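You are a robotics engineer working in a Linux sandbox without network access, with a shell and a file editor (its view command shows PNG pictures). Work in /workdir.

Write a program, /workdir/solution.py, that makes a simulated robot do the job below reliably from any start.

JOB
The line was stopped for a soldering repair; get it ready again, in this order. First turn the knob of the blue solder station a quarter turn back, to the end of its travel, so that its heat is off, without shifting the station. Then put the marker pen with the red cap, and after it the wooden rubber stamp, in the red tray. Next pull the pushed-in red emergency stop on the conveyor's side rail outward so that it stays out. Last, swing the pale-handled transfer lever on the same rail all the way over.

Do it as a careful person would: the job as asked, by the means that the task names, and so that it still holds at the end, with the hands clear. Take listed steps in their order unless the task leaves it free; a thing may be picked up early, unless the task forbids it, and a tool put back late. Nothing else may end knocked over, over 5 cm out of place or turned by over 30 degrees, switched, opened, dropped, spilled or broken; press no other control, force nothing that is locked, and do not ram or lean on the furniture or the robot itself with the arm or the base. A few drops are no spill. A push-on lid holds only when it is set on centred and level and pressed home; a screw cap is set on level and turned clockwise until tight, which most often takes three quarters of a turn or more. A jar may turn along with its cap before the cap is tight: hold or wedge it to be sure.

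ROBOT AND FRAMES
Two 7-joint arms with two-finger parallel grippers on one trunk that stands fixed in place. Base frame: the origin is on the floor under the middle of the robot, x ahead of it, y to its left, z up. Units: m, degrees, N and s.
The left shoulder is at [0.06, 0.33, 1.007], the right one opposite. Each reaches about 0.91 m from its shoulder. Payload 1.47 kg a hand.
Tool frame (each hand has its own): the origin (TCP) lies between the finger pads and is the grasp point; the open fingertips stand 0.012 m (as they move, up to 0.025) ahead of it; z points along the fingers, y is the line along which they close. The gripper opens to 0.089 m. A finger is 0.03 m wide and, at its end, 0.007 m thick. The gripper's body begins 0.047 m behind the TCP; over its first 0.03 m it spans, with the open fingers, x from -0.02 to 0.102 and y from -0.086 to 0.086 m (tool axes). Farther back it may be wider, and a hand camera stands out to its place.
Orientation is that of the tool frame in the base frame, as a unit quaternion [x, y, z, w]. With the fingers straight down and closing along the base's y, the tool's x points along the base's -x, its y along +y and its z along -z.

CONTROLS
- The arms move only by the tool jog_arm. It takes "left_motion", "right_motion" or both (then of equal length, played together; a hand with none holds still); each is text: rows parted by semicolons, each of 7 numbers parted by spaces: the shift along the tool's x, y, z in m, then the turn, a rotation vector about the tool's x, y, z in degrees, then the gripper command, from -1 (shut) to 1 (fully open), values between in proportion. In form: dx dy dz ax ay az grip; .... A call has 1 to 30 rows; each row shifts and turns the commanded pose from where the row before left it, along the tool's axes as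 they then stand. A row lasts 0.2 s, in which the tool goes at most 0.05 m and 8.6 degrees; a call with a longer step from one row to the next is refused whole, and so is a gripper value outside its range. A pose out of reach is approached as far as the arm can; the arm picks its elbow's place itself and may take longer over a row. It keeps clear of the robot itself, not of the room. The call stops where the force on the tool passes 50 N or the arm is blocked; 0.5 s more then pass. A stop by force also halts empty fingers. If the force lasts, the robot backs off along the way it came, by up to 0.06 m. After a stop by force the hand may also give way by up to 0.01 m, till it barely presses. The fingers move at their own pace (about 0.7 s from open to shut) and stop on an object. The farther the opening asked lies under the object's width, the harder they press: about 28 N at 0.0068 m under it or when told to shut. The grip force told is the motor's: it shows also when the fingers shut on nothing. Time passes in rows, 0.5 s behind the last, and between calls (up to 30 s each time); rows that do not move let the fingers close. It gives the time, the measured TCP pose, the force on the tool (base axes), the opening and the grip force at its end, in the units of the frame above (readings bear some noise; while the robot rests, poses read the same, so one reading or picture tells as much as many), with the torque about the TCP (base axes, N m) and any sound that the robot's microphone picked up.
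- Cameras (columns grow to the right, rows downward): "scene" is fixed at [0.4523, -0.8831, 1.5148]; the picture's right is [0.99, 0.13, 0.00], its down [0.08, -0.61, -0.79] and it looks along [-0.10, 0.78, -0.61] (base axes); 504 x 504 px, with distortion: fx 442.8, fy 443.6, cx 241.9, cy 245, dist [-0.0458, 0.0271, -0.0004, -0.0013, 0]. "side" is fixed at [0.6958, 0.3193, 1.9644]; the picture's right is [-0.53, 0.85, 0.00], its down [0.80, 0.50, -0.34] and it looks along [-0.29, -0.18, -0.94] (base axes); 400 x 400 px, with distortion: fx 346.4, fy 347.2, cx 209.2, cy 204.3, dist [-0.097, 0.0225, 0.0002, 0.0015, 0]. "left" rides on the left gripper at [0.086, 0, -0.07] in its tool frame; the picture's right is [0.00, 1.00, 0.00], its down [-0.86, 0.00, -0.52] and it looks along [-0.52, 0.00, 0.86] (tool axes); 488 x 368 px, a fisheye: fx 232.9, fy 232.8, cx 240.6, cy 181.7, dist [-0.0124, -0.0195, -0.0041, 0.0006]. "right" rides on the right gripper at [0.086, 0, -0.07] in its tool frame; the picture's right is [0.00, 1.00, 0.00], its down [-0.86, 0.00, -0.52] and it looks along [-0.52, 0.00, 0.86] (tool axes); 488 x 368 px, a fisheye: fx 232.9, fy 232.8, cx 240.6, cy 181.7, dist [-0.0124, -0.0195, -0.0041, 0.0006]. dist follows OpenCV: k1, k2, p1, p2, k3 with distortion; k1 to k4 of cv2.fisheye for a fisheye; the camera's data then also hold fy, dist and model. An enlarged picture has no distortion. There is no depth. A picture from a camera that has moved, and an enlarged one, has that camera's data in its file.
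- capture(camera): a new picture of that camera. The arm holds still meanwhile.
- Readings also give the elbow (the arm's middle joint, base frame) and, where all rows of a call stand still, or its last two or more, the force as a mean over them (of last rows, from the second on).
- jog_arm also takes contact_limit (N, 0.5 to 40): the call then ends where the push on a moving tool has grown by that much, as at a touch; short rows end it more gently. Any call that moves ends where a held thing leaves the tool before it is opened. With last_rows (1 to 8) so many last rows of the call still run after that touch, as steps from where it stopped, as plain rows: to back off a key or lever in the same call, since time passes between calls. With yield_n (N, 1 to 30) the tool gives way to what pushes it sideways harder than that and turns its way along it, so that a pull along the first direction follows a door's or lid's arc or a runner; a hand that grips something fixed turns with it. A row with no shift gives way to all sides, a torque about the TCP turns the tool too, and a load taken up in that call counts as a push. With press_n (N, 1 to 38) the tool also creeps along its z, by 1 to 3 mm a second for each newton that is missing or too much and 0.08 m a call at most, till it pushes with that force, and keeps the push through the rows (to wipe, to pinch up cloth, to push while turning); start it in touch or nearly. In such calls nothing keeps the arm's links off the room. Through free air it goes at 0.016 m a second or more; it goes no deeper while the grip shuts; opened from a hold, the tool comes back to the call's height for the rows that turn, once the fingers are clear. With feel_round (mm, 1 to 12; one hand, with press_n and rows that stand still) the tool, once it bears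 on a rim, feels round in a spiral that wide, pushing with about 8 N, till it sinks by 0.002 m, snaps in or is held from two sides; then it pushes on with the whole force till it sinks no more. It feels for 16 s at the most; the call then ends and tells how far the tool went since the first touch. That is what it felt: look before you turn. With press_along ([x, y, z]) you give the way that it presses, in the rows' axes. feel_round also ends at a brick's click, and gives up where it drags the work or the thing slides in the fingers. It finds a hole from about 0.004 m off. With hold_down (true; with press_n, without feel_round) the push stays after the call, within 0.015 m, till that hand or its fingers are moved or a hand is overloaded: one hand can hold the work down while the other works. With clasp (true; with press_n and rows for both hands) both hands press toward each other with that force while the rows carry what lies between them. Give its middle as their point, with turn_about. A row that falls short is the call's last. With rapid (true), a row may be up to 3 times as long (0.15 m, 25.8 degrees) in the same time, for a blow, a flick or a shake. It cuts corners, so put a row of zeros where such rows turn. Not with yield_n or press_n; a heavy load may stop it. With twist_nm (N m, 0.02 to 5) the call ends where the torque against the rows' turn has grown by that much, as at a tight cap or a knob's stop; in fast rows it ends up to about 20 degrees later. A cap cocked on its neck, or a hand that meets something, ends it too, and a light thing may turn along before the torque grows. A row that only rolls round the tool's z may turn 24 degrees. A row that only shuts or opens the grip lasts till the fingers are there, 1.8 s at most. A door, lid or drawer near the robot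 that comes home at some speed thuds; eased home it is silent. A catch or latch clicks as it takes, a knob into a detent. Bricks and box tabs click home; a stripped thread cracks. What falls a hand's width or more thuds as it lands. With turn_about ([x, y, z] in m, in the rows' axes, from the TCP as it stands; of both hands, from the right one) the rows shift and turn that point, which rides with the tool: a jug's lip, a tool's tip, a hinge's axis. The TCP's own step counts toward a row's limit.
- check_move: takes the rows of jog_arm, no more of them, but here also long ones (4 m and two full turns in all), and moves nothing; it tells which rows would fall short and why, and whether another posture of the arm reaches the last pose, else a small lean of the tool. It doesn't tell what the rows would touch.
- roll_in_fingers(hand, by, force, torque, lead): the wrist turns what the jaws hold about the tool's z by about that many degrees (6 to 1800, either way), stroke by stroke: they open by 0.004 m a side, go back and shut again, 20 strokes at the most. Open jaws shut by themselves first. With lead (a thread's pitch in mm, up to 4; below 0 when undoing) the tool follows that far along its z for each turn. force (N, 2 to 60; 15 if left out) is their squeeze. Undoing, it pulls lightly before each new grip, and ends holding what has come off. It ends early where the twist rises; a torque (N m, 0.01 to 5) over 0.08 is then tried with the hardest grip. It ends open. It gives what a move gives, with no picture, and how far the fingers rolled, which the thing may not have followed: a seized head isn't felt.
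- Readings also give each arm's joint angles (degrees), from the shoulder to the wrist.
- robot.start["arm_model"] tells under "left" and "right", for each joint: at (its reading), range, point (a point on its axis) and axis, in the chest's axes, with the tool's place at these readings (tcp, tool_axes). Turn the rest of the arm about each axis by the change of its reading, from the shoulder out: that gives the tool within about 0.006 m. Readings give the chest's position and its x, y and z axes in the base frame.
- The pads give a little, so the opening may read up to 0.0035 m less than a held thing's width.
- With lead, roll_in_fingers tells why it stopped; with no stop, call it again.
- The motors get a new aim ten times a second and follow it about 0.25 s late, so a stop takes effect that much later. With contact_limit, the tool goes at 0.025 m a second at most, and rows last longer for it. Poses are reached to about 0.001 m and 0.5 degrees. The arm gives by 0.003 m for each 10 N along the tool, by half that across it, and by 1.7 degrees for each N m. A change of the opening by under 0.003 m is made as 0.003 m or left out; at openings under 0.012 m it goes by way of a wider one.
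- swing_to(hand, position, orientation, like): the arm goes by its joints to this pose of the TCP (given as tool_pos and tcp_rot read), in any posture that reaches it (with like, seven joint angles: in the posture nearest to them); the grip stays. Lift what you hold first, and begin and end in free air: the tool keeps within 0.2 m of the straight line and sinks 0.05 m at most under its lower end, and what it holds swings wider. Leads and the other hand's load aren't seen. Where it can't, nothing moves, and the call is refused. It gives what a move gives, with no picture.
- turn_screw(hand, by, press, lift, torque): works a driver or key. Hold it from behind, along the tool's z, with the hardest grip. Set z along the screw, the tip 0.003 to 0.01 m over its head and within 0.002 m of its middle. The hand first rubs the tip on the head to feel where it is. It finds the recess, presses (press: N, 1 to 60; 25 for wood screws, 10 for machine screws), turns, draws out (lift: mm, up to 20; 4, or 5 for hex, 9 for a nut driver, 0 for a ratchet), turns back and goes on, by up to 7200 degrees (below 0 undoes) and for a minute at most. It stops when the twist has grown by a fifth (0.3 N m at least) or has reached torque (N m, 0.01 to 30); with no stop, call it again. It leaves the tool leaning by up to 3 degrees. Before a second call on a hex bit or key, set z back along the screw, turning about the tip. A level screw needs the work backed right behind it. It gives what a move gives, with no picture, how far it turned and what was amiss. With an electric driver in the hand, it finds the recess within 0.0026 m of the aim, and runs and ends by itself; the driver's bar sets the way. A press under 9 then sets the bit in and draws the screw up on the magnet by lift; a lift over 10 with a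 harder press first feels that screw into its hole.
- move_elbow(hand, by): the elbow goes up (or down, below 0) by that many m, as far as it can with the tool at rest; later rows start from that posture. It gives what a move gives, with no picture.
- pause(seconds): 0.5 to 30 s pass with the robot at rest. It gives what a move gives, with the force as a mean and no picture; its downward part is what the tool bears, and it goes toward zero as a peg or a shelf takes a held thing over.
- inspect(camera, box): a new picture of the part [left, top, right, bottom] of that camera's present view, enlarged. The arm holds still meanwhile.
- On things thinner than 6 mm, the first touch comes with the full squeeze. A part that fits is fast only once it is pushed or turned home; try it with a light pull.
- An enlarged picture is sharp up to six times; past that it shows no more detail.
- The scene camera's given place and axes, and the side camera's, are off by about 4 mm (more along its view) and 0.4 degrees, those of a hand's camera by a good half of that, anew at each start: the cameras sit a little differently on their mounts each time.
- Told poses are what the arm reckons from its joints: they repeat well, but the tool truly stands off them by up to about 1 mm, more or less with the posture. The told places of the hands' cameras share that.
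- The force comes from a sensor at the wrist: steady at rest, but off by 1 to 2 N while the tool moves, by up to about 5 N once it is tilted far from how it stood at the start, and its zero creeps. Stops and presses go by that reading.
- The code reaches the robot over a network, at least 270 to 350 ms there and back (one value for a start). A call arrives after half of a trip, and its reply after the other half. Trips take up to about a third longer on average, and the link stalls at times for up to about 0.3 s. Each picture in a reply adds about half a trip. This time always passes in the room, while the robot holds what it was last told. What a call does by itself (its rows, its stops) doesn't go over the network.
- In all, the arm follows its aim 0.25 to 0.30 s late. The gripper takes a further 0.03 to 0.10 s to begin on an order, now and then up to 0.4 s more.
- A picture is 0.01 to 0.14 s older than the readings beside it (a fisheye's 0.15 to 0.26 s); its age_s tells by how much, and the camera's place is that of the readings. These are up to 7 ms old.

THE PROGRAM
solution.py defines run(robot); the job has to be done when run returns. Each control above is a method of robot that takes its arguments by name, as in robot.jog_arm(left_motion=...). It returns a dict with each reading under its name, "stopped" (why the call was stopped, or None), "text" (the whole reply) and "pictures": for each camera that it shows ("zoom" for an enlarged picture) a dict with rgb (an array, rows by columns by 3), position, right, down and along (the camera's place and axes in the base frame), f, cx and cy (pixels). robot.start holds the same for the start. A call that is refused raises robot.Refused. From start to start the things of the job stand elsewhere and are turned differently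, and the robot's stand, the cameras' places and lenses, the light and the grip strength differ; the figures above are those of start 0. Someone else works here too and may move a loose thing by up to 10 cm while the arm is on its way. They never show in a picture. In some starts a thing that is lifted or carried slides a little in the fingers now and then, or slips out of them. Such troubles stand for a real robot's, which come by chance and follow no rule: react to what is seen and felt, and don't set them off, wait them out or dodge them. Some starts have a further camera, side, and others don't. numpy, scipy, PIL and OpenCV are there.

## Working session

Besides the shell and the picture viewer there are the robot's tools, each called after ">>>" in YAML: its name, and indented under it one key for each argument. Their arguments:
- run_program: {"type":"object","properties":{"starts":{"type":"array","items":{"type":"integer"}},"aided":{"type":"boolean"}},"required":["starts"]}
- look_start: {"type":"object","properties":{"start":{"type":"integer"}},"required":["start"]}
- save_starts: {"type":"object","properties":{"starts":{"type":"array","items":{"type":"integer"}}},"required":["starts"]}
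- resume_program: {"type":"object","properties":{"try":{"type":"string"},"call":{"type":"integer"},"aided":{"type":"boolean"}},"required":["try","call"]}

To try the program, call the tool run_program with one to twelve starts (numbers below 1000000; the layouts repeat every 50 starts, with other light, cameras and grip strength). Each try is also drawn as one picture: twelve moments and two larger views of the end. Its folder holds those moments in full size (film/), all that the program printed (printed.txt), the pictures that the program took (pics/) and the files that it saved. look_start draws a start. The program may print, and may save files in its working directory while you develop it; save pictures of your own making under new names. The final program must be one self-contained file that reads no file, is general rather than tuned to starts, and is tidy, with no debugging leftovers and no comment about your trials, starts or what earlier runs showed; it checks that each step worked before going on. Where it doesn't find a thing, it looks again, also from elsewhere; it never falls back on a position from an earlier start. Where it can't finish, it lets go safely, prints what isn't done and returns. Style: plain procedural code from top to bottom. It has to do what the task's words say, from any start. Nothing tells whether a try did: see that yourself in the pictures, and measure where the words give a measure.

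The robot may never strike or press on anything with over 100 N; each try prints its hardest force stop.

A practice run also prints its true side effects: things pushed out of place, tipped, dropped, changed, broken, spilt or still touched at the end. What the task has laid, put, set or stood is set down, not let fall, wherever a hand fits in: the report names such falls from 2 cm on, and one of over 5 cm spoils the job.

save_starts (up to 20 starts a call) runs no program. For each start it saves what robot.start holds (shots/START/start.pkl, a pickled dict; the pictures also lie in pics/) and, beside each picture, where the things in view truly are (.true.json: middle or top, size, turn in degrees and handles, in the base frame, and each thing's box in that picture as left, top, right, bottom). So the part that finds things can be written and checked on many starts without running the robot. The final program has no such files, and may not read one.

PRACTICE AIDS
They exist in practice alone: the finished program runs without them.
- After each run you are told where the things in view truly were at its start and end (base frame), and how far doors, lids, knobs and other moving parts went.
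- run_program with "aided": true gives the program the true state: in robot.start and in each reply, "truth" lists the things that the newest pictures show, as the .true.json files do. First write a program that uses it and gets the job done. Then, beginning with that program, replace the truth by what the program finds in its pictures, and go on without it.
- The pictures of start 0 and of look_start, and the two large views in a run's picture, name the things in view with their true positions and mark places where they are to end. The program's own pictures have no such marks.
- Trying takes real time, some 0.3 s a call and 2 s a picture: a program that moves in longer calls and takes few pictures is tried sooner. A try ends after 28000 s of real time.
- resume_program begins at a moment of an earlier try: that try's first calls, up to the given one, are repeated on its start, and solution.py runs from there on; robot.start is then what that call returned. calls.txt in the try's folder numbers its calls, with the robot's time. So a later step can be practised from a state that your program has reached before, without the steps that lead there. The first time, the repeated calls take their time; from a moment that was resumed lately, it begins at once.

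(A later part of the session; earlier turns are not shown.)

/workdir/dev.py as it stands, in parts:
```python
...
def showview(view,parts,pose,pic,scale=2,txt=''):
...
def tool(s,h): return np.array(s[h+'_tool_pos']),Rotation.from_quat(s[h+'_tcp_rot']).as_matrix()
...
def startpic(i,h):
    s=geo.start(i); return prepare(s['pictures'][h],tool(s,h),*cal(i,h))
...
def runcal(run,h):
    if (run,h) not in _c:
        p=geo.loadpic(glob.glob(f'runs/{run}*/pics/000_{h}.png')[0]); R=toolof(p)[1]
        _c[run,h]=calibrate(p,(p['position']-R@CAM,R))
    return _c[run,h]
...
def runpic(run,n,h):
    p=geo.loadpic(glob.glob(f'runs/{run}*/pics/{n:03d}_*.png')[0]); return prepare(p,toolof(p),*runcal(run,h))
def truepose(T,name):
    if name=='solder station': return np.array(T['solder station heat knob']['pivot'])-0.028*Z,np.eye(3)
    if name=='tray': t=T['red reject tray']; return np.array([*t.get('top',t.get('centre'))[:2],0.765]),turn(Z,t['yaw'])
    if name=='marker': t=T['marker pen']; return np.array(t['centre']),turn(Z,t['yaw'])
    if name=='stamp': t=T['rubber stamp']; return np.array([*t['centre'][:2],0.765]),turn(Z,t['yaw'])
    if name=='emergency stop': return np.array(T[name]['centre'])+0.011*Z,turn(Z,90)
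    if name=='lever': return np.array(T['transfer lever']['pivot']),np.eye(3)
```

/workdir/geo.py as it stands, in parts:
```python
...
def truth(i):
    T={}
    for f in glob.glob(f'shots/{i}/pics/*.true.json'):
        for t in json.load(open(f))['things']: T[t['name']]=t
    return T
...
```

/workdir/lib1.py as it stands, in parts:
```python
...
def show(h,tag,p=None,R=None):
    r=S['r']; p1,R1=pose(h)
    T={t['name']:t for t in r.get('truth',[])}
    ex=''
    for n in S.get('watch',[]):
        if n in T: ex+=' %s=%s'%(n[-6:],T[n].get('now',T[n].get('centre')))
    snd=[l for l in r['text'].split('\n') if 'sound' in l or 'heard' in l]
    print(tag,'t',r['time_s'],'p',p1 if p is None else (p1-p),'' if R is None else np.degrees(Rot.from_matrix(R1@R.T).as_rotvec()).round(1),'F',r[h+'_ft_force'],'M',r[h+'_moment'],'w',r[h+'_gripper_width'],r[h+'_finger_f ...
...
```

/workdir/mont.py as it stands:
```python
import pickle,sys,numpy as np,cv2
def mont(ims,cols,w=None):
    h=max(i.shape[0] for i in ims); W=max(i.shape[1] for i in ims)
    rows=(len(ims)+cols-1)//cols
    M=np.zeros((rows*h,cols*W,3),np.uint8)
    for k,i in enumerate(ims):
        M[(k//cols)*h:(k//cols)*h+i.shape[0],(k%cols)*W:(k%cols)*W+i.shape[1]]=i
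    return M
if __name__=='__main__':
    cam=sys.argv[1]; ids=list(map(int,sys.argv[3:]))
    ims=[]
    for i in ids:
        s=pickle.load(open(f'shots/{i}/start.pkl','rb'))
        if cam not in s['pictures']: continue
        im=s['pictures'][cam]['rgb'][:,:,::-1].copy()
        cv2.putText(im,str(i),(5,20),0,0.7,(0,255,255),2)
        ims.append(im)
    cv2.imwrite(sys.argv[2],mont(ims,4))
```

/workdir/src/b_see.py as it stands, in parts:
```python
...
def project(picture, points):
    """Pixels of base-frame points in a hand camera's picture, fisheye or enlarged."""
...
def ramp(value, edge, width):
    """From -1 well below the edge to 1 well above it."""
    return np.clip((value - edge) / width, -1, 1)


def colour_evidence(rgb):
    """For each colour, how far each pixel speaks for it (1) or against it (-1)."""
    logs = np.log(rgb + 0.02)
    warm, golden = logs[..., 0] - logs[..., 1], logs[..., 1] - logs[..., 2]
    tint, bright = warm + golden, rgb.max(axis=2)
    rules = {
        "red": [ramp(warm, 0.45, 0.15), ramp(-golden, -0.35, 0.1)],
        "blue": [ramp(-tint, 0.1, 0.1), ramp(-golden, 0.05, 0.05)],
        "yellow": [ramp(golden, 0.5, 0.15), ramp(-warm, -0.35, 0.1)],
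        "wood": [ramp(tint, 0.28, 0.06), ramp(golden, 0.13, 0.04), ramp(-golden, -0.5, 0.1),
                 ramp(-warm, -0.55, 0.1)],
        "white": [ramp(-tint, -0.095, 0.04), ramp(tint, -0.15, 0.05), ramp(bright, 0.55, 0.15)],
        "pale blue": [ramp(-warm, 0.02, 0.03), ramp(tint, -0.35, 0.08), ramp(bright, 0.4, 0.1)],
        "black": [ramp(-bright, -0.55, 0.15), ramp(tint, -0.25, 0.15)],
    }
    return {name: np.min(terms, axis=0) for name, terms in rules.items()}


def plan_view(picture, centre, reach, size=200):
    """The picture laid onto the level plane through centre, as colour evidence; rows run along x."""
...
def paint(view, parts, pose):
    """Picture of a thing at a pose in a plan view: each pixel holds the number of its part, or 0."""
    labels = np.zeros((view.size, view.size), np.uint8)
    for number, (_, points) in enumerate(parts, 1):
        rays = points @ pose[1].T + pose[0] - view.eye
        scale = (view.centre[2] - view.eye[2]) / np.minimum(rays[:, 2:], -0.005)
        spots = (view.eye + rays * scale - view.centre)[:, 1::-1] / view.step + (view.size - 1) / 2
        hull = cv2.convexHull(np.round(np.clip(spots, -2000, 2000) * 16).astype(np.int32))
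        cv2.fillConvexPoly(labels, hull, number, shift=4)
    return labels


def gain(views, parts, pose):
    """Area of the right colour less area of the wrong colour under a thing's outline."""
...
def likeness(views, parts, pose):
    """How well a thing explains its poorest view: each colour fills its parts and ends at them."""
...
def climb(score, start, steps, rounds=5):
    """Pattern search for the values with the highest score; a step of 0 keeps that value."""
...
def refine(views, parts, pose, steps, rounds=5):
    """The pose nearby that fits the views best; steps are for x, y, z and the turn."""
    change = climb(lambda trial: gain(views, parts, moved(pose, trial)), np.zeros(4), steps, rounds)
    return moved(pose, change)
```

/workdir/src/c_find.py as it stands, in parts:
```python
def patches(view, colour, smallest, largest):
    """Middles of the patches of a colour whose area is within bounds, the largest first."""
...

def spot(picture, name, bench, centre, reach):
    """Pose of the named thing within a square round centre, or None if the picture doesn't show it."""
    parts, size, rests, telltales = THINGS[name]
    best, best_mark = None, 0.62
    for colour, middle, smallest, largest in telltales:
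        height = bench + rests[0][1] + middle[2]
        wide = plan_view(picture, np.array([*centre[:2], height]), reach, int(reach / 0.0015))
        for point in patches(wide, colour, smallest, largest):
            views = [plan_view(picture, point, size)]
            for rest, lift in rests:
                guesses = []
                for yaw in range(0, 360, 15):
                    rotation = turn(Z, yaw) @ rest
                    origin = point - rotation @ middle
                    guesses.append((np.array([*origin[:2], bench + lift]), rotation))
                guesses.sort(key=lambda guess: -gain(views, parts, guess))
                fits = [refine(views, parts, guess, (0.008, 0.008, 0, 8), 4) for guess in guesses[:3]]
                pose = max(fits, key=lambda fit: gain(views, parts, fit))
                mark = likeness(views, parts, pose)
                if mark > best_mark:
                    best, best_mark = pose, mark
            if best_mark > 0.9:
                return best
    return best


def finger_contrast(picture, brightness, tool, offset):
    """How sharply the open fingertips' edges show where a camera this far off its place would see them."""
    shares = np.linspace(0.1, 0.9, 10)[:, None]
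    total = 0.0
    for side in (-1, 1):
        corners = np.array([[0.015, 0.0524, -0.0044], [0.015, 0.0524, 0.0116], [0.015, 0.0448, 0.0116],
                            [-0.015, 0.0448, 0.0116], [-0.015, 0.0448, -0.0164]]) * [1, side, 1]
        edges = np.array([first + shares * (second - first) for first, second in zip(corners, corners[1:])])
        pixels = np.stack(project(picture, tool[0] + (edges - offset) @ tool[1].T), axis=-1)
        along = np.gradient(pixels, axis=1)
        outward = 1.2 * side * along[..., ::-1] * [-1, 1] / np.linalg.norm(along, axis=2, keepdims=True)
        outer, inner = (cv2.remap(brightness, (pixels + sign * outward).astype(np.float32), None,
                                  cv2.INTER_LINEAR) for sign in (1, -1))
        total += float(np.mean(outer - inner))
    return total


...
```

```bash
cd /workdir && cat > src/a_head.py <<'E'
"""Gets the line ready: heat off, marker and stamp into the tray, stop pulled out, lever swung over.

Things are found in the hand cameras' pictures by fitting their outlines to colour. The left hand
works on the bench, the right hand on the conveyor's rail. Lengths are in m, angles in degrees;
a pose is a pair (position, rotation matrix).
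"""
from itertools import product
from types import SimpleNamespace

import cv2
import numpy as np
from scipy.spatial.transform import Rotation

X, Y, Z = LEVEL = np.eye(3)
DOWN = np.diag([-1.0, 1.0, -1.0])
OPEN = 0.089
BENCH_GUESS = 0.765
SHOULDERS = {"left": np.array([0.06, 0.33, 1.007]), "right": np.array([0.06, -0.33, 1.007])}


# ---------------------------------------------------------------- geometry

def turn(axis, degrees):
    """Rotation matrix about a unit axis."""
    x, y, z = axis
    cross = np.array([[0.0, -z, y], [z, 0.0, -x], [-y, x, 0.0]])
    angle = np.radians(degrees)
    return LEVEL + np.sin(angle) * cross + (1 - np.cos(angle)) * cross @ cross


def turn_between(first, second):
    """Rotation vector (degrees, base axes) from one orientation to another."""
    return Rotation.from_matrix(second @ first.T).as_rotvec(degrees=True)


def wrap(degrees):
    return (degrees + 180) % 360 - 180


def bearing(vector):
    return np.degrees(np.arctan2(vector[1], vector[0]))


def length(vector):
    return float(np.sqrt(vector @ vector))


def outward(pose, points):
    """Points of a pose's own frame in the base frame."""
    return pose[0] + points @ pose[1].T


def inward(pose, points):
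    """Base-frame points in a pose's own frame."""
    return (points - pose[0]) @ pose[1]


def chain(frame, pose):
    """A pose that is given in a frame's own axes, in the base frame."""
    return outward(frame, pose[0]), frame[1] @ pose[1]


def backed(pose, distance):
    """A tool pose drawn back along the fingers."""
    return pose[0] - distance * pose[1][:, 2], pose[1]


def raised(pose, height):
    return pose[0] + height * Z, pose[1]


def block(xs, ys, zs):
    return np.array(list(product(xs, ys, zs)), float)


def lathe(axis, profile):
    """Rings round the x or z axis; the profile lists (place along the axis, radius)."""
    angles = np.linspace(0, 2 * np.pi, 20, endpoint=False)
    ring = np.outer(np.cos(angles), Y) + np.outer(np.sin(angles), np.cross(axis, Y))
    return np.vstack([along * axis + radius * ring for along, radius in profile])


# ---------------------------------------------------------------- the things, as convex coloured parts

# Origin on the bench under the knob's foot, x pointing into the front panel.
STATION = [("blue", block((0.002, 0.14), (-0.148, -0.0685), (0, 0.03))),
           ("yellow", block((0.009, 0.0675), (-0.142, -0.0825), (0.03, 0.034))),
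           ("blue", block((0.0015, 0.1425), (-0.056, 0.056), (0.002, 0.084)))]
IRON_HOLDER = block((0.04, 0.146), (-0.135, -0.08), (0, 0.135))
# Origin at the knob's foot.
KNOB_HEIGHT, KNOB_LENGTH, KNOB_WIDTH = 0.028, 0.018, 0.0255
KNOB = lathe(X, [(-KNOB_LENGTH, 0.0115), (-0.0165, 0.0125), (0, 0.013)])
# Origin in the middle of the underside, x along the long side.
TRAY_INSIDE, TRAY_FLOOR, TRAY_RIM = np.array([0.096, 0.066]), 0.004, 0.05
TRAY = [("red", np.vstack([block((-0.1005, 0.1005), (-0.0708, 0.0708), (0, TRAY_RIM)),
                           block((-0.1045, 0.1045), (-0.0755, 0.0755), (0.041, 0.045))]))]
TRAY_WALLS = [wall * [side, side, 1] for side in (-1, 1)
              for wall in (block((TRAY_INSIDE[0], 0.105), (-0.076, 0.076), (0, TRAY_RIM)),
                           block((-0.105, 0.105), (TRAY_INSIDE[1], 0.076), (0, TRAY_RIM)))]
# Origin in the middle, x toward the cap.
MARKER = [("red", lathe(X, [(-0.0675, 0.008), (-0.06, 0.008)])),
          ("red", lathe(X, [(0.021, 0.009), (0.064, 0.009), (0.0675, 0.006)])),
          ("white", lathe(X, [(along, 0.0082) for along in (-0.06, -0.04, -0.02, 0, 0.019)]))]
# Origin in the middle of the rubber, x along the block, z up the handle.
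STAMP = [("wood", block(np.linspace(-0.031, 0.031, 7), (-0.0153, 0, 0.0153), (0.002, 0.019))),
         ("wood", lathe(Z, [(0.02, 0.0076), (0.04, 0.0076)])),
         ("wood", lathe(Z, [(0.039, 0.0076), (0.052, 0.0155), (0.066, 0.0155), (0.076, 0.008)]))]
# Origin in the middle of the cap's top, x along the rail.
STOP_TRAVEL, STOP_WIDTH = 0.012, 0.054
STOP = [("red", np.vstack([block((-0.044, 0.044), (-0.022, 0.022), (0,)),
                           block((-0.043, 0.043), (-0.0275, 0.0275), (-0.005, -0.0185))])),
        ("red", block((-0.0525, -0.047), (-0.0205, 0.0205), (-0.006, -0.0475))),
        ("red", block((0.047, 0.0525), (-0.0205, 0.0205), (-0.006, -0.0475)))]
# Origin on the pivot, z up the lever.
LEVER_THROW, LEVER_GRIP, LEVER_WIDTH = 50, 0.168, 0.029
LEVER = [("pale blue", lathe(Z, [(0.088, 0.0125), (0.168, 0.0125)])),
         ("pale blue", lathe(Z, [(0.168, 0.0145), (0.186, 0.0145)]))]


def kind(parts, size, rests, telltales, solids=None, yaws=range(0, 360, 15)):
    """What is known of a thing: its parts, the half-width of a view that holds it, its ways of resting
    (orientation, origin's height over the bench), its tell-tale patches (colour, middle, area range),
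    the boxes that the hand must keep clear of, and the turns about the vertical to try."""
    boxes = [(points.min(axis=0), points.max(axis=0)) for points in solids or [part[1] for part in parts]]
    return SimpleNamespace(parts=parts, size=size, rests=rests, telltales=telltales, boxes=boxes, yaws=yaws,
                           points=np.vstack([part[1] for part in parts]))


KINDS = {
    "solder station": kind(STATION, 0.26, [(LEVEL, 0)], [("yellow", (0.038, -0.112, 0.033), 0.0008, 0.007)],
                           solids=[STATION[0][1], STATION[2][1], IRON_HOLDER, KNOB + KNOB_HEIGHT * Z]),
    "tray": kind(TRAY, 0.2, [(LEVEL, 0)], [("red", (0, 0, 0.035), 0.006, 0.09)], solids=TRAY_WALLS,
                 yaws=range(0, 180, 15)),
    "marker": kind(MARKER, 0.13, [(LEVEL, 0.009)],
                   [("red", (0.044, 0, 0), 0.0003, 0.0025), ("white", (-0.02, 0, 0), 0.0005, 0.003)]),
    "stamp": kind(STAMP, 0.1, [(LEVEL, 0), (turn(X, 90), 0.0155), (turn(Y, 104), 0.03)],
                  [("wood", (0, 0, 0.033), 0.0007, 0.009)]),
    "emergency stop": kind(STOP, 0.11, [(LEVEL, 0.02)], [("red", (0, 0, -0.01), 0.002, 0.016)],
                           yaws=range(0, 180, 15)),
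    "lever": kind(LEVER, 0.13, [(LEVEL, -0.065)], [("pale blue", (0, 0, 0.14), 0.0004, 0.012)], yaws=[0]),
}
E
python - <<'E'
import re
s=open('/workdir/src/b_see.py').read()
s=s.replace('''        "black": [ramp(-bright, -0.55, 0.15), ramp(tint, -0.25, 0.15)],\n''','')
s=s.replace("rays = points @ pose[1].T + pose[0] - view.eye","rays = outward(pose, points) - view.eye")
open('/workdir/src/b_see.py','w').write(s)
s=open('/workdir/src/c_find.py').read()
a=s.index('def spot'); b=s.index('def finger_contrast')
s=s[:a]+'''def spot(picture, name, surface, centre, reach):
    """Pose of the named thing within a square round centre, or None if the picture doesn't show it."""
    thing = KINDS[name]
    best, best_mark = None, 0.62
    for colour, middle, smallest, largest in thing.telltales:
        height = surface + thing.rests[0][1] + middle[2]
        wide = plan_view(picture, np.array([*centre[:2], height]), reach, int(reach / 0.0015))
        for point in patches(wide, colour, smallest, largest):
            views = [plan_view(picture, point, thing.size)]
            fits = []
            for rest, lift in thing.rests:
                rotations = [turn(Z, yaw) @ rest for yaw in thing.yaws]
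                guesses = [(np.array([*(point - rotation @ middle)[:2], surface + lift]), rotation)
                           for rotation in rotations]
                guesses.sort(key=lambda guess: -gain(views, thing.parts, guess))
                fits += [refine(views, thing.parts, guess, (0.008, 0.008, 0, 8), 4) for guess in guesses[:3]]
            pose = max(fits, key=lambda fit: gain(views, thing.parts, fit) * (1 + 0.05 * fit[1][2, 2]))
            mark = likeness(views, thing.parts, pose)
            if mark > best_mark:
                best, best_mark = pose, mark
            if best_mark > 0.9:
                return best
    return best


'''+s[b:]
s=s.replace("outward = 1.2 * side","across = 1.2 * side").replace("sign * outward","sign * across").replace("project(picture, tool[0] + (edges - offset) @ tool[1].T)","project(picture, outward(tool, edges - offset))")
open('/workdir/src/c_find.py','w').write(s)
E
cat > c2.py <<'E'
from dev import *
ims=[]
for i in range(20):
    T=geo.truth(i); line='%2d'%i
    for name,K in KINDS.items():
        h='right' if name in('emergency stop','lever') else 'left'
        pic=startpic(i,h); t0=time.time()
        pose=spot(pic,name,0.765,*((np.array([0.62,0.28]),0.5) if h=='left' else (np.array([0.35,-0.35]),0.3)))
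        dt=time.time()-t0; tp=truepose(T,name); parts=K.parts
        v=plan_view(pic,tp[0]+tp[1]@K.telltales[0][1],K.size)
        if pose is None: line+=' | %s NONE (%.2f)     '%(name[:4],likeness([v],parts,tp)); ims.append(showview(v,parts,tp,pic,1,f'{i} {name}'))
        else:
            e=turn_between(tp[1],pose[1]); yaw=e[2] if name in('marker','solder station') else wrap(2*e[2])/2
            line+=' | %s %4.0f %4.0f %4.0f%s %.2f %.1fs'%(name[:4],*((pose[0]-tp[0])[:2]*1000),yaw if name!='lever' else 0,' ' if pose[1][2,2]>0.9 else 'L',likeness([v],parts,pose),dt)
            if length((pose[0]-tp[0])[:2])>0.015 or pose[1][2,2]<0.9: ims.append(showview(v,parts,pose,pic,1,f'{i} {name} wrong'))
    print(line)
cv2.imwrite('v/a.png',mont(ims[:28],4))
E
python c2.py
```

```text
 0 | sold   -0    1    0  0.87 0.1s | tray   -5   -1   -0  0.95 0.0s | mark NONE (0.58)      | stam   -2   -1    2  0.93 0.1s | emer    1   -2    1  0.97 0.0s | leve   -0   -1    0  0.91 0.0s
 1 | sold    1    3    0  0.85 0.0s | tray   -2    0    0  0.96 0.0s | mark   -1    1   -2  0.72 0.2s | stam   -1   -2   -4  0.82 0.2s | emer    1    0    1  0.97 0.0s | leve   -0   -1    0  0.93 0.0s
 2 | sold   -0   -3    0  0.82 0.1s | tray   -0   -3    0  0.96 0.0s | mark   -1   -3    0  0.83 0.2s | stam   -0   -2   -2  0.90 0.1s | emer   -0   -2    0  0.99 0.0s | leve   26  -29    0  0.83 0.0s
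 3 | sold    3   -2    0  0.88 0.1s | tray   -2   -1    1  0.98 0.0s | mark    0   -2    0  0.79 0.2s | stam   -1   -4   -3  0.90 0.2s | emer    0   -0    0  0.98 0.0s | leve    0    1    0  0.86 0.0s
 4 | sold    2    0    0  0.87 0.0s | tray    1   -2    0  0.99 0.0s | mark    1   -2   -1  0.80 0.2s | stam    1   -2    6  0.81 0.1s | emer   -1   -0    0  0.98 0.0s | leve   34  -38    0  0.84 0.0s
 5 | sold   -1    3    0  0.87 0.1s | tray   -1   -0   -0  0.98 0.0s | mark   -1    1   -1  0.74 0.2s | stam   -1    1    2  0.92 0.1s | emer   -1    0   -1  0.99 0.0s | leve NONE (-1.00)     
 6 | sold    0    1    0  0.87 0.1s | tray   -4    0    0  0.96 0.0s | mark   -1   -2    0  0.80 0.2s | stam   -2    0    8  0.85 0.1s | emer    2    0    0  0.99 0.0s | leve    2    2    0  0.82 0.0s
 7 | sold    3   -0    0  0.83 0.1s | tray    2   -2    0  0.98 0.0s | mark    1    1   -1  0.64 0.2s | stam   -0   -1   -3  0.90 0.1s | emer   -1    3    0  0.98 0.0s | leve    0    1    0  0.73 0.0s
 8 | sold    0    2    0  0.84 0.1s | tray   -1    1    0  0.98 0.0s | mark   -1   -2   -0  0.83 0.2s | stam   -1   -1  -11  0.76 0.1s | emer    2    1   -1  0.98 0.0s | leve NONE (-1.00)     
 9 | sold    1   -0    0  0.86 0.1s | tray   -2   -3    0  0.97 0.0s | mark   -1   -1   -1  0.80 0.3s | stam   -2   -1    1  0.94 0.1s | emer   -1   -3    0  0.99 0.0s | leve   -1   -1    0  0.86 0.0s
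10 | sold   -1    2    0  0.85 0.0s | tray   -2    1    0  0.98 0.0s | mark   -1    0    1  0.81 0.2s | stam   -3    0  -14  0.77 0.1s | emer   -2   -2    0  0.99 0.0s | leve    0    1    0  0.76 0.0s
11 | sold    2    0    0  0.87 0.1s | tray   -1   -2   -0  0.96 0.0s | mark    1   -1   -0  0.79 0.3s | stam   -0   -1   -2  0.92 0.1s | emer   -1    1    0  0.99 0.0s | leve    0    1    0  0.84 0.0s
12 | sold    0    0    0  0.84 0.1s | tray   -6    1   -1  0.94 0.0s | mark   -1   -2    0  0.76 0.2s | stam   -5    1    1  0.89 0.1s | emer   -2   -1    0  0.98 0.0s | leve NONE (-1.00)     
13 | sold   -3   -0    0  0.59 0.0s | tray   -5    4    1  0.96 0.0s | mark   -1    3    0  0.78 0.2s | stam   -1    1    2  0.91 0.1s | emer    1    1    0  0.99 0.0s | leve NONE (-1.00)     
14 | sold   -0   -2    0  0.84 0.1s | tray   -4   -1    0  0.95 0.0s | mark   -1   -1   -0  0.80 0.3s | stam   -1   -2   -6  0.75 0.3s | emer   -1   -1    0  0.99 0.0s | leve    0   -1    0  0.70 0.0s
15 | sold    0    2    0  0.84 0.1s | tray   -1    1   -0  0.95 0.0s | mark    0    1   -0  0.79 0.3s | stam    0    1    4  0.79 0.3s | emer    1   -2    1  0.99 0.0s | leve    1   -1    0  0.75 0.0s
16 | sold    1    3    0  0.78 0.1s | tray   -5   -1    1  0.96 0.0s | mark   -4    1   -1  0.71 0.2s | stam   -4   -0    1  0.87 0.2s | emer   -2   -0    0  0.99 0.0s | leve   -0    1    0  0.80 0.0s
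17 | sold    2    3    0  0.87 0.1s | tray    1    0    0  0.98 0.0s | mark    1    1   -0  0.75 0.2s | stam   -1    1    1  0.93 0.1s | emer   -1   -2    0  0.99 0.0s | leve   -1    0    0  0.88 0.0s
18 | sold   -0   -0    0  0.88 0.1s | tray   -1   -1   -0  0.98 0.0s | mark   -2   -0   -0  0.81 0.2s | stam   -3   -1    1  0.91 0.1s | emer   -0    0   -2  0.99 0.0s | leve NONE (-1.00)     
19 | sold   -1   -3    0  0.83 0.1s | tray   -5   -3    0  0.95 0.0s | mark   -3   -4    0  0.78 0.3s | stam   -4   -5   -7  0.86 0.2s | emer   -1   -0    0  0.98 0.0s | leve   -0    1    0  0.85 0.0s
```

View /workdir/v/a.png

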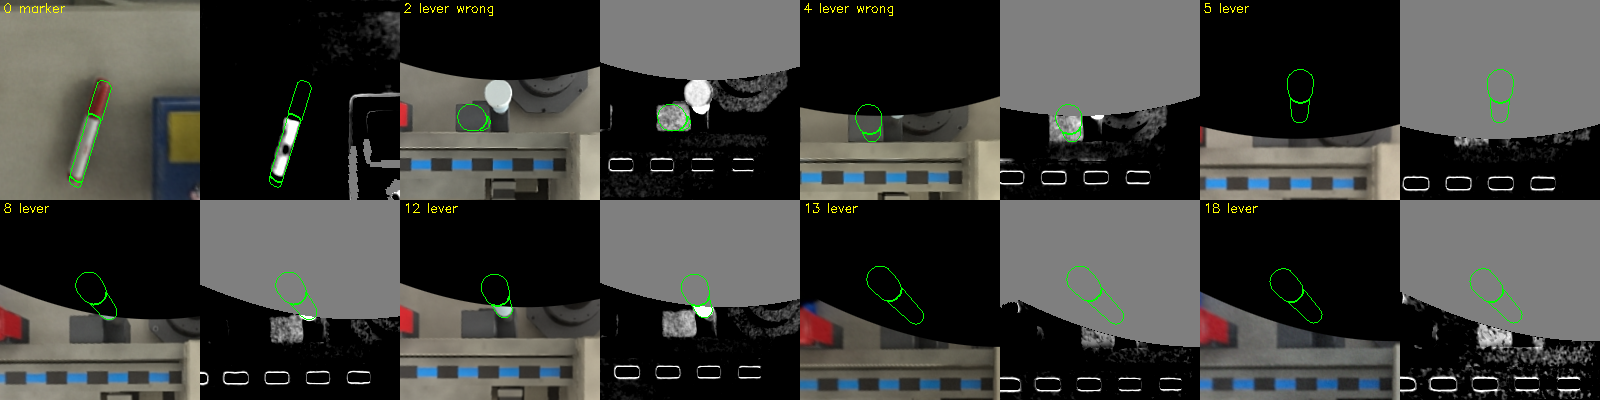

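```bash
cd /workdir && cat > c4.py <<'E'
from dev import *
def stats(pic,parts,pose,c):
    v=plan_view(pic,c,0.13); o=(np.arange(v.size)-(v.size-1)/2)*v.step
    cc,r=project(pic,v.centre+o[:,None,None]*X+o[None,:,None]*Y)
    im=cv2.remap(pic['balanced'],cc.astype(np.float32),r.astype(np.float32),cv2.INTER_LINEAR)
    m=cv2.erode((paint(v,parts,pose)>0).astype(np.uint8),np.ones((5,5),np.uint8))*v.known>0
    if m.sum()<20: return '-'*57
    l=np.log(im[m]+0.02); f=lambda a:'%5.2f %5.2f %5.2f'%tuple(np.percentile(a,[10,50,90]))
    return f(l[:,0]-l[:,1])+' | '+f(l[:,1]-l[:,2])+' | '+f(im[m].max(1))
BOX=[('x',block((-0.015,0.015),(-0.045,-0.015),(0.03,0.05)))]
for i in range(20):
    tp=truepose(geo.truth(i),'lever'); pic=startpic(i,'right')
    print(i,stats(pic,LEVER,tp,tp[0]+0.14*Z),'  box ',stats(pic,BOX,tp,tp[0]+0.04*Z))
tp=truepose(geo.truth(6),'lever')
for n,a in ((46,0),(67,0),(69,0),(93,50),(95,50)):
    pic=runpic('004',n,'right'); p=(tp[0],turn(X,-a))
    print(n,stats(pic,LEVER,p,outward(p,0.14*Z)),'  box ',stats(pic,BOX,tp,tp[0]+0.04*Z))
print('marker')
for i in range(20):
    tp=truepose(geo.truth(i),'marker'); pic=startpic(i,'left')
    print(i,stats(pic,MARKER[2:],tp,tp[0]),'  bench ',stats(pic,MARKER,(tp[0]+tp[1][:,1]*0.03,tp[1]),tp[0]))
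E
python c4.py
```

```text
0 -0.13 -0.06 -0.05 | -0.05 -0.01 -0.00 |  1.26  1.28  1.56   box  -0.13 -0.06 -0.04 | -0.05 -0.02  0.00 |  0.33  1.01  1.46
1 -0.13 -0.05 -0.05 | -0.07 -0.02 -0.01 |  1.24  1.41  1.48   box  -0.12 -0.05 -0.01 | -0.06 -0.02 -0.01 |  0.30  0.66  1.34
2 -0.05 -0.05 -0.04 | -0.01 -0.00  0.00 |  1.25  1.26  1.29   box  -0.04 -0.03 -0.01 | -0.02 -0.02  0.01 |  0.31  0.44  0.52
3 -0.13 -0.05 -0.04 | -0.05 -0.01  0.00 |  1.09  1.15  1.21   box  -0.12 -0.06 -0.01 | -0.05 -0.03 -0.01 |  0.35  0.49  1.13
4 ---------------------------------------------------------   box  -0.04 -0.03 -0.02 | -0.04 -0.03 -0.01 |  0.29  0.50  0.51
5 ---------------------------------------------------------   box  ---------------------------------------------------------
6 -0.12 -0.05 -0.04 | -0.04 -0.01 -0.01 |  1.19  1.21  1.42   box  -0.10 -0.05 -0.04 | -0.04 -0.01 -0.01 |  0.68  1.22  1.44
7 -0.10 -0.05 -0.05 | -0.04 -0.01 -0.01 |  1.31  1.33  1.41   box  -0.06 -0.05 -0.05 | -0.02 -0.01 -0.01 |  1.10  1.32  1.35
8 ---------------------------------------------------------   box  -0.08 -0.02 -0.01 | -0.03 -0.02  0.00 |  0.25  0.46  0.55
9 -0.06 -0.05 -0.05 | -0.02 -0.01 -0.00 |  1.34  1.36  1.41   box  -0.04 -0.03 -0.02 | -0.03 -0.02  0.00 |  0.30  0.49  0.82
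10 -0.12 -0.04 -0.03 | -0.04  0.00  0.03 |  1.21  1.26  1.40   box  -0.11 -0.03 -0.02 | -0.04 -0.03 -0.01 |  0.39  0.49  1.17
11 -0.13 -0.05 -0.05 | -0.06 -0.02 -0.01 |  1.15  1.19  1.25   box  -0.13 -0.12 -0.08 | -0.06 -0.05 -0.03 |  1.08  1.19  1.25
12 -0.13 -0.12 -0.11 | -0.06 -0.05 -0.05 |  1.10  1.22  1.36   box  -0.04 -0.03 -0.01 | -0.05 -0.03 -0.01 |  0.34  0.48  0.52
13 ---------------------------------------------------------   box  -0.04 -0.03 -0.03 | -0.04 -0.03 -0.02 |  0.26  0.41  0.42
14 -0.13 -0.06 -0.05 | -0.06 -0.02 -0.02 |  1.36  1.37  1.52   box  -0.12 -0.06 -0.05 | -0.06 -0.03 -0.02 |  1.30  1.37  1.56
15 -0.12 -0.06 -0.05 | -0.05 -0.02 -0.01 |  1.28  1.30  1.48   box  -0.09 -0.05 -0.01 | -0.04 -0.02  0.00 |  0.43  0.65  1.45
16 -0.13 -0.05 -0.04 | -0.05 -0.00  0.00 |  1.24  1.27  1.36   box  -0.13 -0.10 -0.04 | -0.05 -0.03  0.00 |  1.23  1.32  1.41
17 -0.08 -0.04 -0.04 | -0.03 -0.01 -0.00 |  1.19  1.22  1.29   box  -0.04 -0.02 -0.01 | -0.04 -0.02 -0.00 |  0.33  0.46  0.99
18 ---------------------------------------------------------   box  -0.05 -0.03 -0.02 | -0.07 -0.05 -0.02 |  0.27  0.46  0.47
19 -0.12 -0.05 -0.04 | -0.04 -0.01 -0.01 |  1.29  1.31  1.45   box  -0.10 -0.04 -0.02 | -0.04 -0.03 -0.01 |  0.47  0.58  1.40
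46 -0.14 -0.08 -0.03 | -0.05 -0.01  0.02 |  0.72  0.81  1.44   box  -0.03 -0.02  0.00 | -0.03 -0.02  0.02 |  0.47  0.54  0.58
67 -0.13 -0.07 -0.03 | -0.04 -0.02  0.01 |  0.71  0.80  1.43   box  -0.02 -0.02  0.01 | -0.03 -0.02  0.01 |  0.49  0.52  0.56
69 -0.13 -0.05 -0.04 | -0.05 -0.01  0.00 |  0.65  0.84  1.23   box  -0.03 -0.02  0.00 | -0.03 -0.02 -0.00 |  0.25  0.39  0.44
93 -0.15 -0.14 -0.05 | -0.06 -0.05  0.01 |  0.70  0.89  1.29   box  -0.04 -0.02  0.01 | -0.04 -0.02  0.02 |  0.37  0.59  0.66
95 -0.14 -0.12 -0.04 | -0.04 -0.03  0.01 |  0.75  0.84  1.06   box  -0.03 -0.02 -0.00 | -0.03 -0.02 -0.01 |  0.29  0.44  0.46
marker
0  0.01  0.02  0.10 |  0.02  0.03  0.06 |  0.95  1.17  1.37   bench   0.05  0.06  0.07 |  0.12  0.13  0.14 |  0.59  0.67  0.78
1 -0.03  0.00  0.06 |  0.01  0.03  0.04 |  1.07  1.19  1.45   bench   0.04  0.05  0.05 |  0.11  0.12  0.13 |  0.99  1.05  1.09
2  0.00  0.01  0.09 |  0.01  0.02  0.03 |  1.19  1.38  1.49   bench   0.03  0.04  0.05 |  0.10  0.11  0.12 |  0.55  0.83  0.92
3 -0.00  0.01  0.11 |  0.01  0.01  0.03 |  1.17  1.33  1.39   bench   0.05  0.05  0.06 |  0.10  0.11  0.12 |  0.90  0.94  1.01
4  0.00  0.01  0.06 | -0.02  0.01  0.02 |  1.26  1.37  1.40   bench   0.04  0.05  0.06 |  0.11  0.12  0.13 |  0.83  0.92  0.97
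5  0.02  0.02  0.06 | -0.03 -0.02  0.03 |  1.07  1.16  1.17   bench   0.05  0.05  0.06 |  0.09  0.09  0.10 |  0.97  1.02  1.07
6  0.00  0.01  0.08 |  0.01  0.02  0.03 |  0.95  1.11  1.32   bench   0.06  0.06  0.07 |  0.11  0.12  0.13 |  0.70  0.76  0.85
7 -0.01 -0.00  0.07 | -0.01  0.01  0.03 |  1.05  1.26  1.36   bench   0.04  0.05  0.07 |  0.10  0.11  0.12 |  0.96  1.00  1.04
8  0.00  0.01  0.10 |  0.01  0.02  0.02 |  1.16  1.24  1.28   bench   0.04  0.05  0.05 |  0.09  0.09  0.10 |  0.93  0.96  0.99
9 -0.01  0.01  0.08 |  0.01  0.02  0.04 |  1.02  1.27  1.43   bench   0.04  0.05  0.06 |  0.09  0.11  0.12 |  0.99  1.03  1.06
10 -0.00  0.01  0.08 |  0.02  0.03  0.04 |  1.23  1.33  1.37   bench   0.05  0.05  0.06 |  0.11  0.11  0.12 |  0.95  1.00  1.02
11 -0.00  0.00  0.10 |  0.01  0.01  0.02 |  1.16  1.32  1.40   bench   0.05  0.06  0.07 |  0.11  0.12  0.13 |  0.91  0.96  1.00
12 -0.01 -0.01  0.06 | -0.01 -0.00  0.01 |  1.26  1.39  1.45   bench   0.03  0.06  0.07 |  0.09  0.11  0.13 |  0.52  0.77  0.94
13 -0.00  0.01  0.08 |  0.01  0.02  0.04 |  0.94  1.26  1.43   bench   0.05  0.06  0.07 |  0.11  0.12  0.13 |  0.85  0.89  0.96
14 -0.00  0.00  0.10 |  0.01  0.02  0.03 |  1.28  1.35  1.39   bench   0.04  0.05  0.06 |  0.10  0.11  0.12 |  1.03  1.07  1.11
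15 -0.01 -0.00  0.08 |  0.00  0.01  0.02 |  1.10  1.26  1.43   bench   0.04  0.05  0.05 |  0.09  0.10  0.11 |  1.03  1.07  1.09
16  0.00  0.02  0.09 |  0.02  0.02  0.05 |  1.08  1.24  1.33   bench   0.04  0.04  0.04 |  0.08  0.10  0.10 |  0.86  0.93  1.00
17  0.00  0.01  0.09 |  0.02  0.03  0.05 |  0.99  1.14  1.36   bench   0.04  0.05  0.06 |  0.10  0.10  0.11 |  1.02  1.05  1.07
18 -0.00  0.01  0.07 |  0.02  0.02  0.04 |  1.18  1.29  1.38   bench   0.02  0.04  0.05 |  0.10  0.11  0.14 |  0.54  0.84  0.95
19 -0.00  0.02  0.09 |  0.00  0.02  0.06 |  1.03  1.26  1.37   bench   0.04  0.05  0.07 |  0.10  0.12  0.13 |  0.76  0.84  0.90
```

```bash
cd /workdir && python - <<'E'
s=open('/workdir/src/b_see.py').read()
a=s.index('        "white"'); b=s.index('    }\n    return {name: np.min')
s=s[:a]+'''        "white": [ramp(-golden, -0.06, 0.035), ramp(tint, -0.15, 0.05), ramp(-warm, -0.4, 0.15),
                  ramp(bright, 0.55, 0.15)],
        "pale blue": [ramp(-warm * bright, 0.035, 0.02), ramp(tint, -0.35, 0.08), ramp(bright, 0.5, 0.1)],
'''+s[b:]
open('/workdir/src/b_see.py','w').write(s)
s=open('/workdir/src/c_find.py').read()
s=s.replace("best, best_mark = None, 0.62","best, best_mark = None, LIKE_ENOUGH")
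s+='''

def sample(image, picture, points):
    """An image's values where base-frame points show in its picture."""
    pixels = np.stack(project(picture, points), axis=-1).astype(np.float32)
    return cv2.remap(image, pixels, None, cv2.INTER_LINEAR)


def knob_contrast(picture, blue, foot, gap):
    """How much darker the inside of the knob's outline is than the outside, gap pixels to either side."""
    hull = cv2.convexHull(np.stack(project(picture, outward(foot, KNOB)), axis=-1).astype(np.float32))[:, 0]
    edges = np.roll(hull, -1, axis=0) - hull
    sizes = np.linalg.norm(edges, axis=1) + 1e-6
    across = gap * edges[:, ::-1] * [1, -1] / sizes[:, None]
    outer, inner = (cv2.remap(blue, (hull + edges / 2 + sign * across)[None].astype(np.float32), None,
                              cv2.INTER_LINEAR)[0] for sign in (1, -1))
    return float(np.average(np.clip(outer - inner, -0.5, 0.5), weights=sizes))


def fit_knob(pictures, foot):
    """Pose of the knob's foot from enlarged pictures, or None if they don't show it near that guess."""
    blues = [np.log(picture["balanced"][..., 2] + 0.02) for picture in pictures]

    def score(place, gap):
        return np.mean([knob_contrast(picture, blue, (place, foot[1]), gap)
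                        for picture, blue in zip(pictures, blues)])

    grid = np.linspace(-0.006, 0.006, 7)
    place = max(foot[0] + block(grid, grid, grid), key=lambda trial: score(trial, 9))
    for gap in (6, 2.5):
        place = climb(lambda trial: score(trial, gap), place, [gap * 0.0002] * 3)
    return (place, foot[1]) if score(place, 2.5) > 0.2 else None


def pointer_angle(picture, foot):
    """Clockwise angle of the knob's white line from straight up, or None if it doesn't show."""
    offsets = np.linspace(-0.012, 0.012, 121)
    face = block([-KNOB_LENGTH], offsets, offsets)
    face = face[np.hypot(face[:, 1], face[:, 2]) < 0.0115]
    bright = sample(picture["balanced"].min(axis=2), picture, outward(foot, face)[None])[0]
    dark, light = np.percentile(bright, (50, 99.5))
    line = face[bright > dark + 0.6 * (light - dark), 1:]
    if light < 1.8 * dark or len(line) < 40:
        return None
    middle = line.mean(axis=0)
    direction = np.linalg.eigh(np.cov(line.T))[1][:, 1]
    direction *= np.sign(direction @ middle)
    return float(np.degrees(np.arctan2(-direction[0], direction[1]))) if direction @ middle > 0.004 else None
'''
open('/workdir/src/c_find.py','w').write(s)
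s=open('/workdir/src/a_head.py').read()
s=s.replace("BENCH_GUESS = 0.765\n","BENCH_GUESS = 0.765\nLIKE_ENOUGH = 0.55\n")
open('/workdir/src/a_head.py','w').write(s)
E
python c2.py; cat > c5.py <<'E'
from dev import *
import itertools
tp=truepose(geo.truth(6),'solder station'); foot=raised(tp,0.028)
P=[runpic('004',n,'left') for n in (5,7)]
for d in ([0,0,0],[.004,-.004,.003],[-.005,.005,0],[.008,0,0],[0.03,0.02,0]):
    t=time.time(); f=fit_knob(P,(foot[0]+d,foot[1])); 
    print(d, None if f is None else ((f[0]-foot[0])*1000,[pointer_angle(p,f) for p in P],[knob_contrast(p,np.log(p['balanced'][...,2]+.02),f,2.5) for p in P]),time.time()-t)
p=runpic('004',42,'left'); print(pointer_angle(p,foot), pointer_angle(p,(foot[0]+[-.002,.001,0],foot[1])))
pic=runpic('004',3,'left'); s=spot(pic,'solder station',0.765,tp[0],0.2); print((s[0]-tp[0])*1000,bearing(s[1][:,0]))
for name,ns in (('emergency stop',(46,49)),('lever',(46,69)),('lever',(67,69))):
    tp=truepose(geo.truth(6),name); K=KINDS[name]; P=[runpic('004',n,'right') for n in ns]
    s=[spot(p,name,0.765,tp[0],0.3) for p in P]; print(name,[None if q is None else (q[0]-tp[0])*1000 for q in s])
    V=[plan_view(p,outward(tp,np.array(K.telltales[0][1])),K.size) for p in P]
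    f=refine(V,K.parts,s[-1],(.003,.003,.004,2)); print((f[0]-tp[0])*1000,bearing(f[1][:,0]),likeness(V,K.parts,f))
E
python c5.py
```

```text
 0 | sold   -0    1    0  0.87 0.1s | tray   -5   -1   -0  0.95 0.0s | mark    1   -2    1  0.68 0.3s | stam   -2   -1    2  0.93 0.1s | emer    1   -2    1  0.97 0.0s | leve    0   -1    0  0.98 0.0s
 1 | sold    1    3    0  0.85 0.0s | tray   -2    0    0  0.96 0.0s | mark   -0    1   -1  0.73 0.3s | stam   -1   -2   -4  0.82 0.2s | emer    1    0    1  0.97 0.0s | leve    0   -0    0  0.98 0.0s
 2 | sold   -0   -3    0  0.82 0.1s | tray   -0   -3    0  0.96 0.0s | mark   -1   -3   -1  0.84 0.3s | stam   -0   -2   -2  0.90 0.1s | emer   -0   -2    0  0.99 0.0s | leve   -0   -1    0  0.91 0.0s
 3 | sold    3   -2    0  0.88 0.1s | tray   -2   -1    1  0.98 0.0s | mark    1   -2    0  0.79 0.3s | stam   -1   -4   -3  0.90 0.2s | emer    0   -0    0  0.98 0.0s | leve   -0    0    0  0.92 0.0s
 4 | sold    2    0    0  0.87 0.1s | tray    1   -2    0  0.99 0.0s | mark    0   -1    0  0.80 0.2s | stam    1   -2    6  0.81 0.1s | emer   -1   -0    0  0.98 0.0s | leve NONE (-1.00)     
 5 | sold   -1    3    0  0.87 0.1s | tray   -1   -0   -0  0.98 0.0s | mark   -1    1   -1  0.75 0.2s | stam   -1    1    2  0.92 0.1s | emer   -1    0   -1  0.99 0.0s | leve NONE (-1.00)     
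 6 | sold    0    1    0  0.87 0.1s | tray   -4    0    0  0.96 0.0s | mark    1   -2    1  0.79 0.2s | stam   -2    0    8  0.85 0.1s | emer    2    0    0  0.99 0.0s | leve    2    1    0  0.97 0.0s
 7 | sold    3   -0    0  0.83 0.1s | tray    2   -2    0  0.98 0.0s | mark    1    1   -1  0.64 0.2s | stam   -0   -1   -3  0.90 0.1s | emer   -1    3    0  0.98 0.0s | leve    0    2    0  0.99 0.0s
 8 | sold    0    2    0  0.84 0.1s | tray   -1    1    0  0.98 0.0s | mark   -1   -2   -0  0.83 0.2s | stam   -1   -1  -11  0.76 0.1s | emer    2    1   -1  0.98 0.0s | leve NONE (-1.00)     
 9 | sold    1   -0    0  0.86 0.1s | tray   -2   -3    0  0.97 0.0s | mark   -1   -1   -1  0.80 0.3s | stam   -2   -1    1  0.94 0.1s | emer   -1   -3    0  0.99 0.0s | leve   -1    0    0  0.97 0.0s
10 | sold   -1    2    0  0.85 0.0s | tray   -2    1    0  0.98 0.0s | mark   -1   -1    1  0.80 0.3s | stam   -3    0  -14  0.77 0.1s | emer   -2   -2    0  0.99 0.0s | leve   -1   -0    0  0.90 0.0s
11 | sold    2    0    0  0.87 0.1s | tray   -1   -2   -0  0.96 0.0s | mark    1   -2   -1  0.80 0.3s | stam   -0   -1   -2  0.92 0.1s | emer   -1    1    0  0.99 0.0s | leve   -0    1    0  0.94 0.0s
12 | sold    0    0    0  0.84 0.1s | tray   -6    1   -1  0.94 0.0s | mark   -1   -1   -0  0.77 0.2s | stam   -5    1    1  0.89 0.1s | emer   -2   -1    0  0.98 0.0s | leve NONE (-1.00)     
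13 | sold   -3   -0    0  0.59 0.1s | tray   -5    4    1  0.96 0.0s | mark   -1    3   -0  0.78 0.1s | stam   -1    1    2  0.91 0.1s | emer    1    1    0  0.99 0.0s | leve NONE (-1.00)     
14 | sold   -0   -2    0  0.84 0.1s | tray   -4   -1    0  0.95 0.0s | mark   -1   -1   -0  0.78 0.2s | stam   -1   -2   -6  0.75 0.3s | emer   -1   -1    0  0.99 0.0s | leve    0   -0    0  0.99 0.0s
15 | sold    0    2    0  0.84 0.1s | tray   -1    1   -0  0.95 0.0s | mark    0    1   -0  0.79 0.3s | stam    0    1    4  0.79 0.4s | emer    1   -2    1  0.99 0.0s | leve    0   -1    0  0.97 0.0s
16 | sold    1    3    0  0.78 0.1s | tray   -5   -1    1  0.96 0.0s | mark   -4    2   -1  0.71 0.2s | stam   -4   -0    1  0.87 0.2s | emer   -2   -0    0  0.99 0.0s | leve   -1    2    0  0.96 0.0s
17 | sold    2    3    0  0.87 0.1s | tray    1    0    0  0.98 0.0s | mark    1   -0   -0  0.77 0.2s | stam   -1    1    1  0.93 0.1s | emer   -1   -2    0  0.99 0.0s | leve   -0    1    0  0.93 0.0s
18 | sold   -0   -0    0  0.88 0.1s | tray   -1   -1   -0  0.98 0.0s | mark   -3   -1    0  0.80 0.2s | stam   -3   -1    1  0.91 0.1s | emer   -0    0   -2  0.99 0.0s | leve NONE (-1.00)     
19 | sold   -1   -3    0  0.83 0.1s | tray   -5   -3    0  0.95 0.0s | mark   -2   -6    0  0.78 0.2s | stam   -4   -5   -7  0.86 0.2s | emer   -1   -0    0  0.98 0.0s | leve   -1    1    0  0.96 0.0s
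[0, 0, 0] (array([ 1.6625, -0.3625, -0.0688]), [67.08402990384604, 123.16635834421089], [0.2795971930027008, 0.31318026781082153]) 0.0877985954284668
[0.004, -0.004, 0.003] (array([ 5.3062, -1.75  , -3.8813]), [50.83137933360747, None], [0.4073411524295807, 0.17056243121623993]) 0.08703184127807617
[-0.005, 0.005, 0] (array([ 1.7188, -0.3125, -0.1313]), [64.93786696311203, 123.27038862943698], [0.2775653600692749, 0.31493079662323]) 0.0907127857208252
[0.008, 0, 0] (array([ 4.1125, -1.575 , -3.4   ]), [None, None], [0.329082190990448, 0.1923377960920334]) 0.08284687995910645
[0.03, 0.02, 0] None 0.056409358978271484
-0.0 4.55669885042632
[ 3.022  -1.7102  0.    ] 0.0
emergency stop [array([1.924 , 1.3428, 0.    ]), array([1.3187, 1.4051, 0.    ])]
[ 1.5062  1.4051 -1.    ] 90.5 0.9779466271312083
lever [array([ 1.9706, -2.8676,  0.    ]), array([ 1.2414, -0.4828,  0.    ])]
[ 1.2414  4.7672 -5.75  ] 9.374999999999998 0.8375594294770206
lever [array([ 2.2274, -1.0055,  0.    ]), array([ 1.2414, -0.4828,  0.    ])]
[ 1.6164  1.3922 -2.5   ] 11.749999999999998 0.7749699157641395
```

```bash
cd /workdir && cat > c6.py <<'E'
from dev import *
tp=truepose(geo.truth(6),'solder station'); foot=raised(tp,0.028)
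P=[runpic('004',n,'left') for n in (5,7,42)]
print(runcal('004','left'))
f=fit_knob(P[:2],foot); ims=[]
for p in P:
    im=cv2.resize(p['rgb'][:,:,::-1],None,fx=2,fy=2).copy()
    for pose,c in ((foot,(0,255,0)),(f,(0,0,255))):
        px=np.stack(project(p,outward(pose,KNOB)),-1)*2+0.5
        cv2.polylines(im,[cv2.convexHull(np.round(px).astype(np.int32))],True,c,1)
        cv2.polylines(im,[np.round(px[:20]).astype(np.int32)],True,c,1)
    ims.append(im[380:820,260:700])
    b=np.log(p['balanced'][...,2]+.02); ims.append(cv2.cvtColor(cv2.resize(np.clip((b+2.5)*90,0,255).astype(np.uint8),None,fx=2,fy=2),cv2.COLOR_GRAY2BGR)[380:820,260:700])
cv2.imwrite('v/a.png',mont(ims[0::2]+ims[1::2],3))
E
python c6.py
```

```text
(array([-0.0001,  0.0005,  0.0009]), array([1.    , 0.978 , 0.9505], dtype=float32))
```

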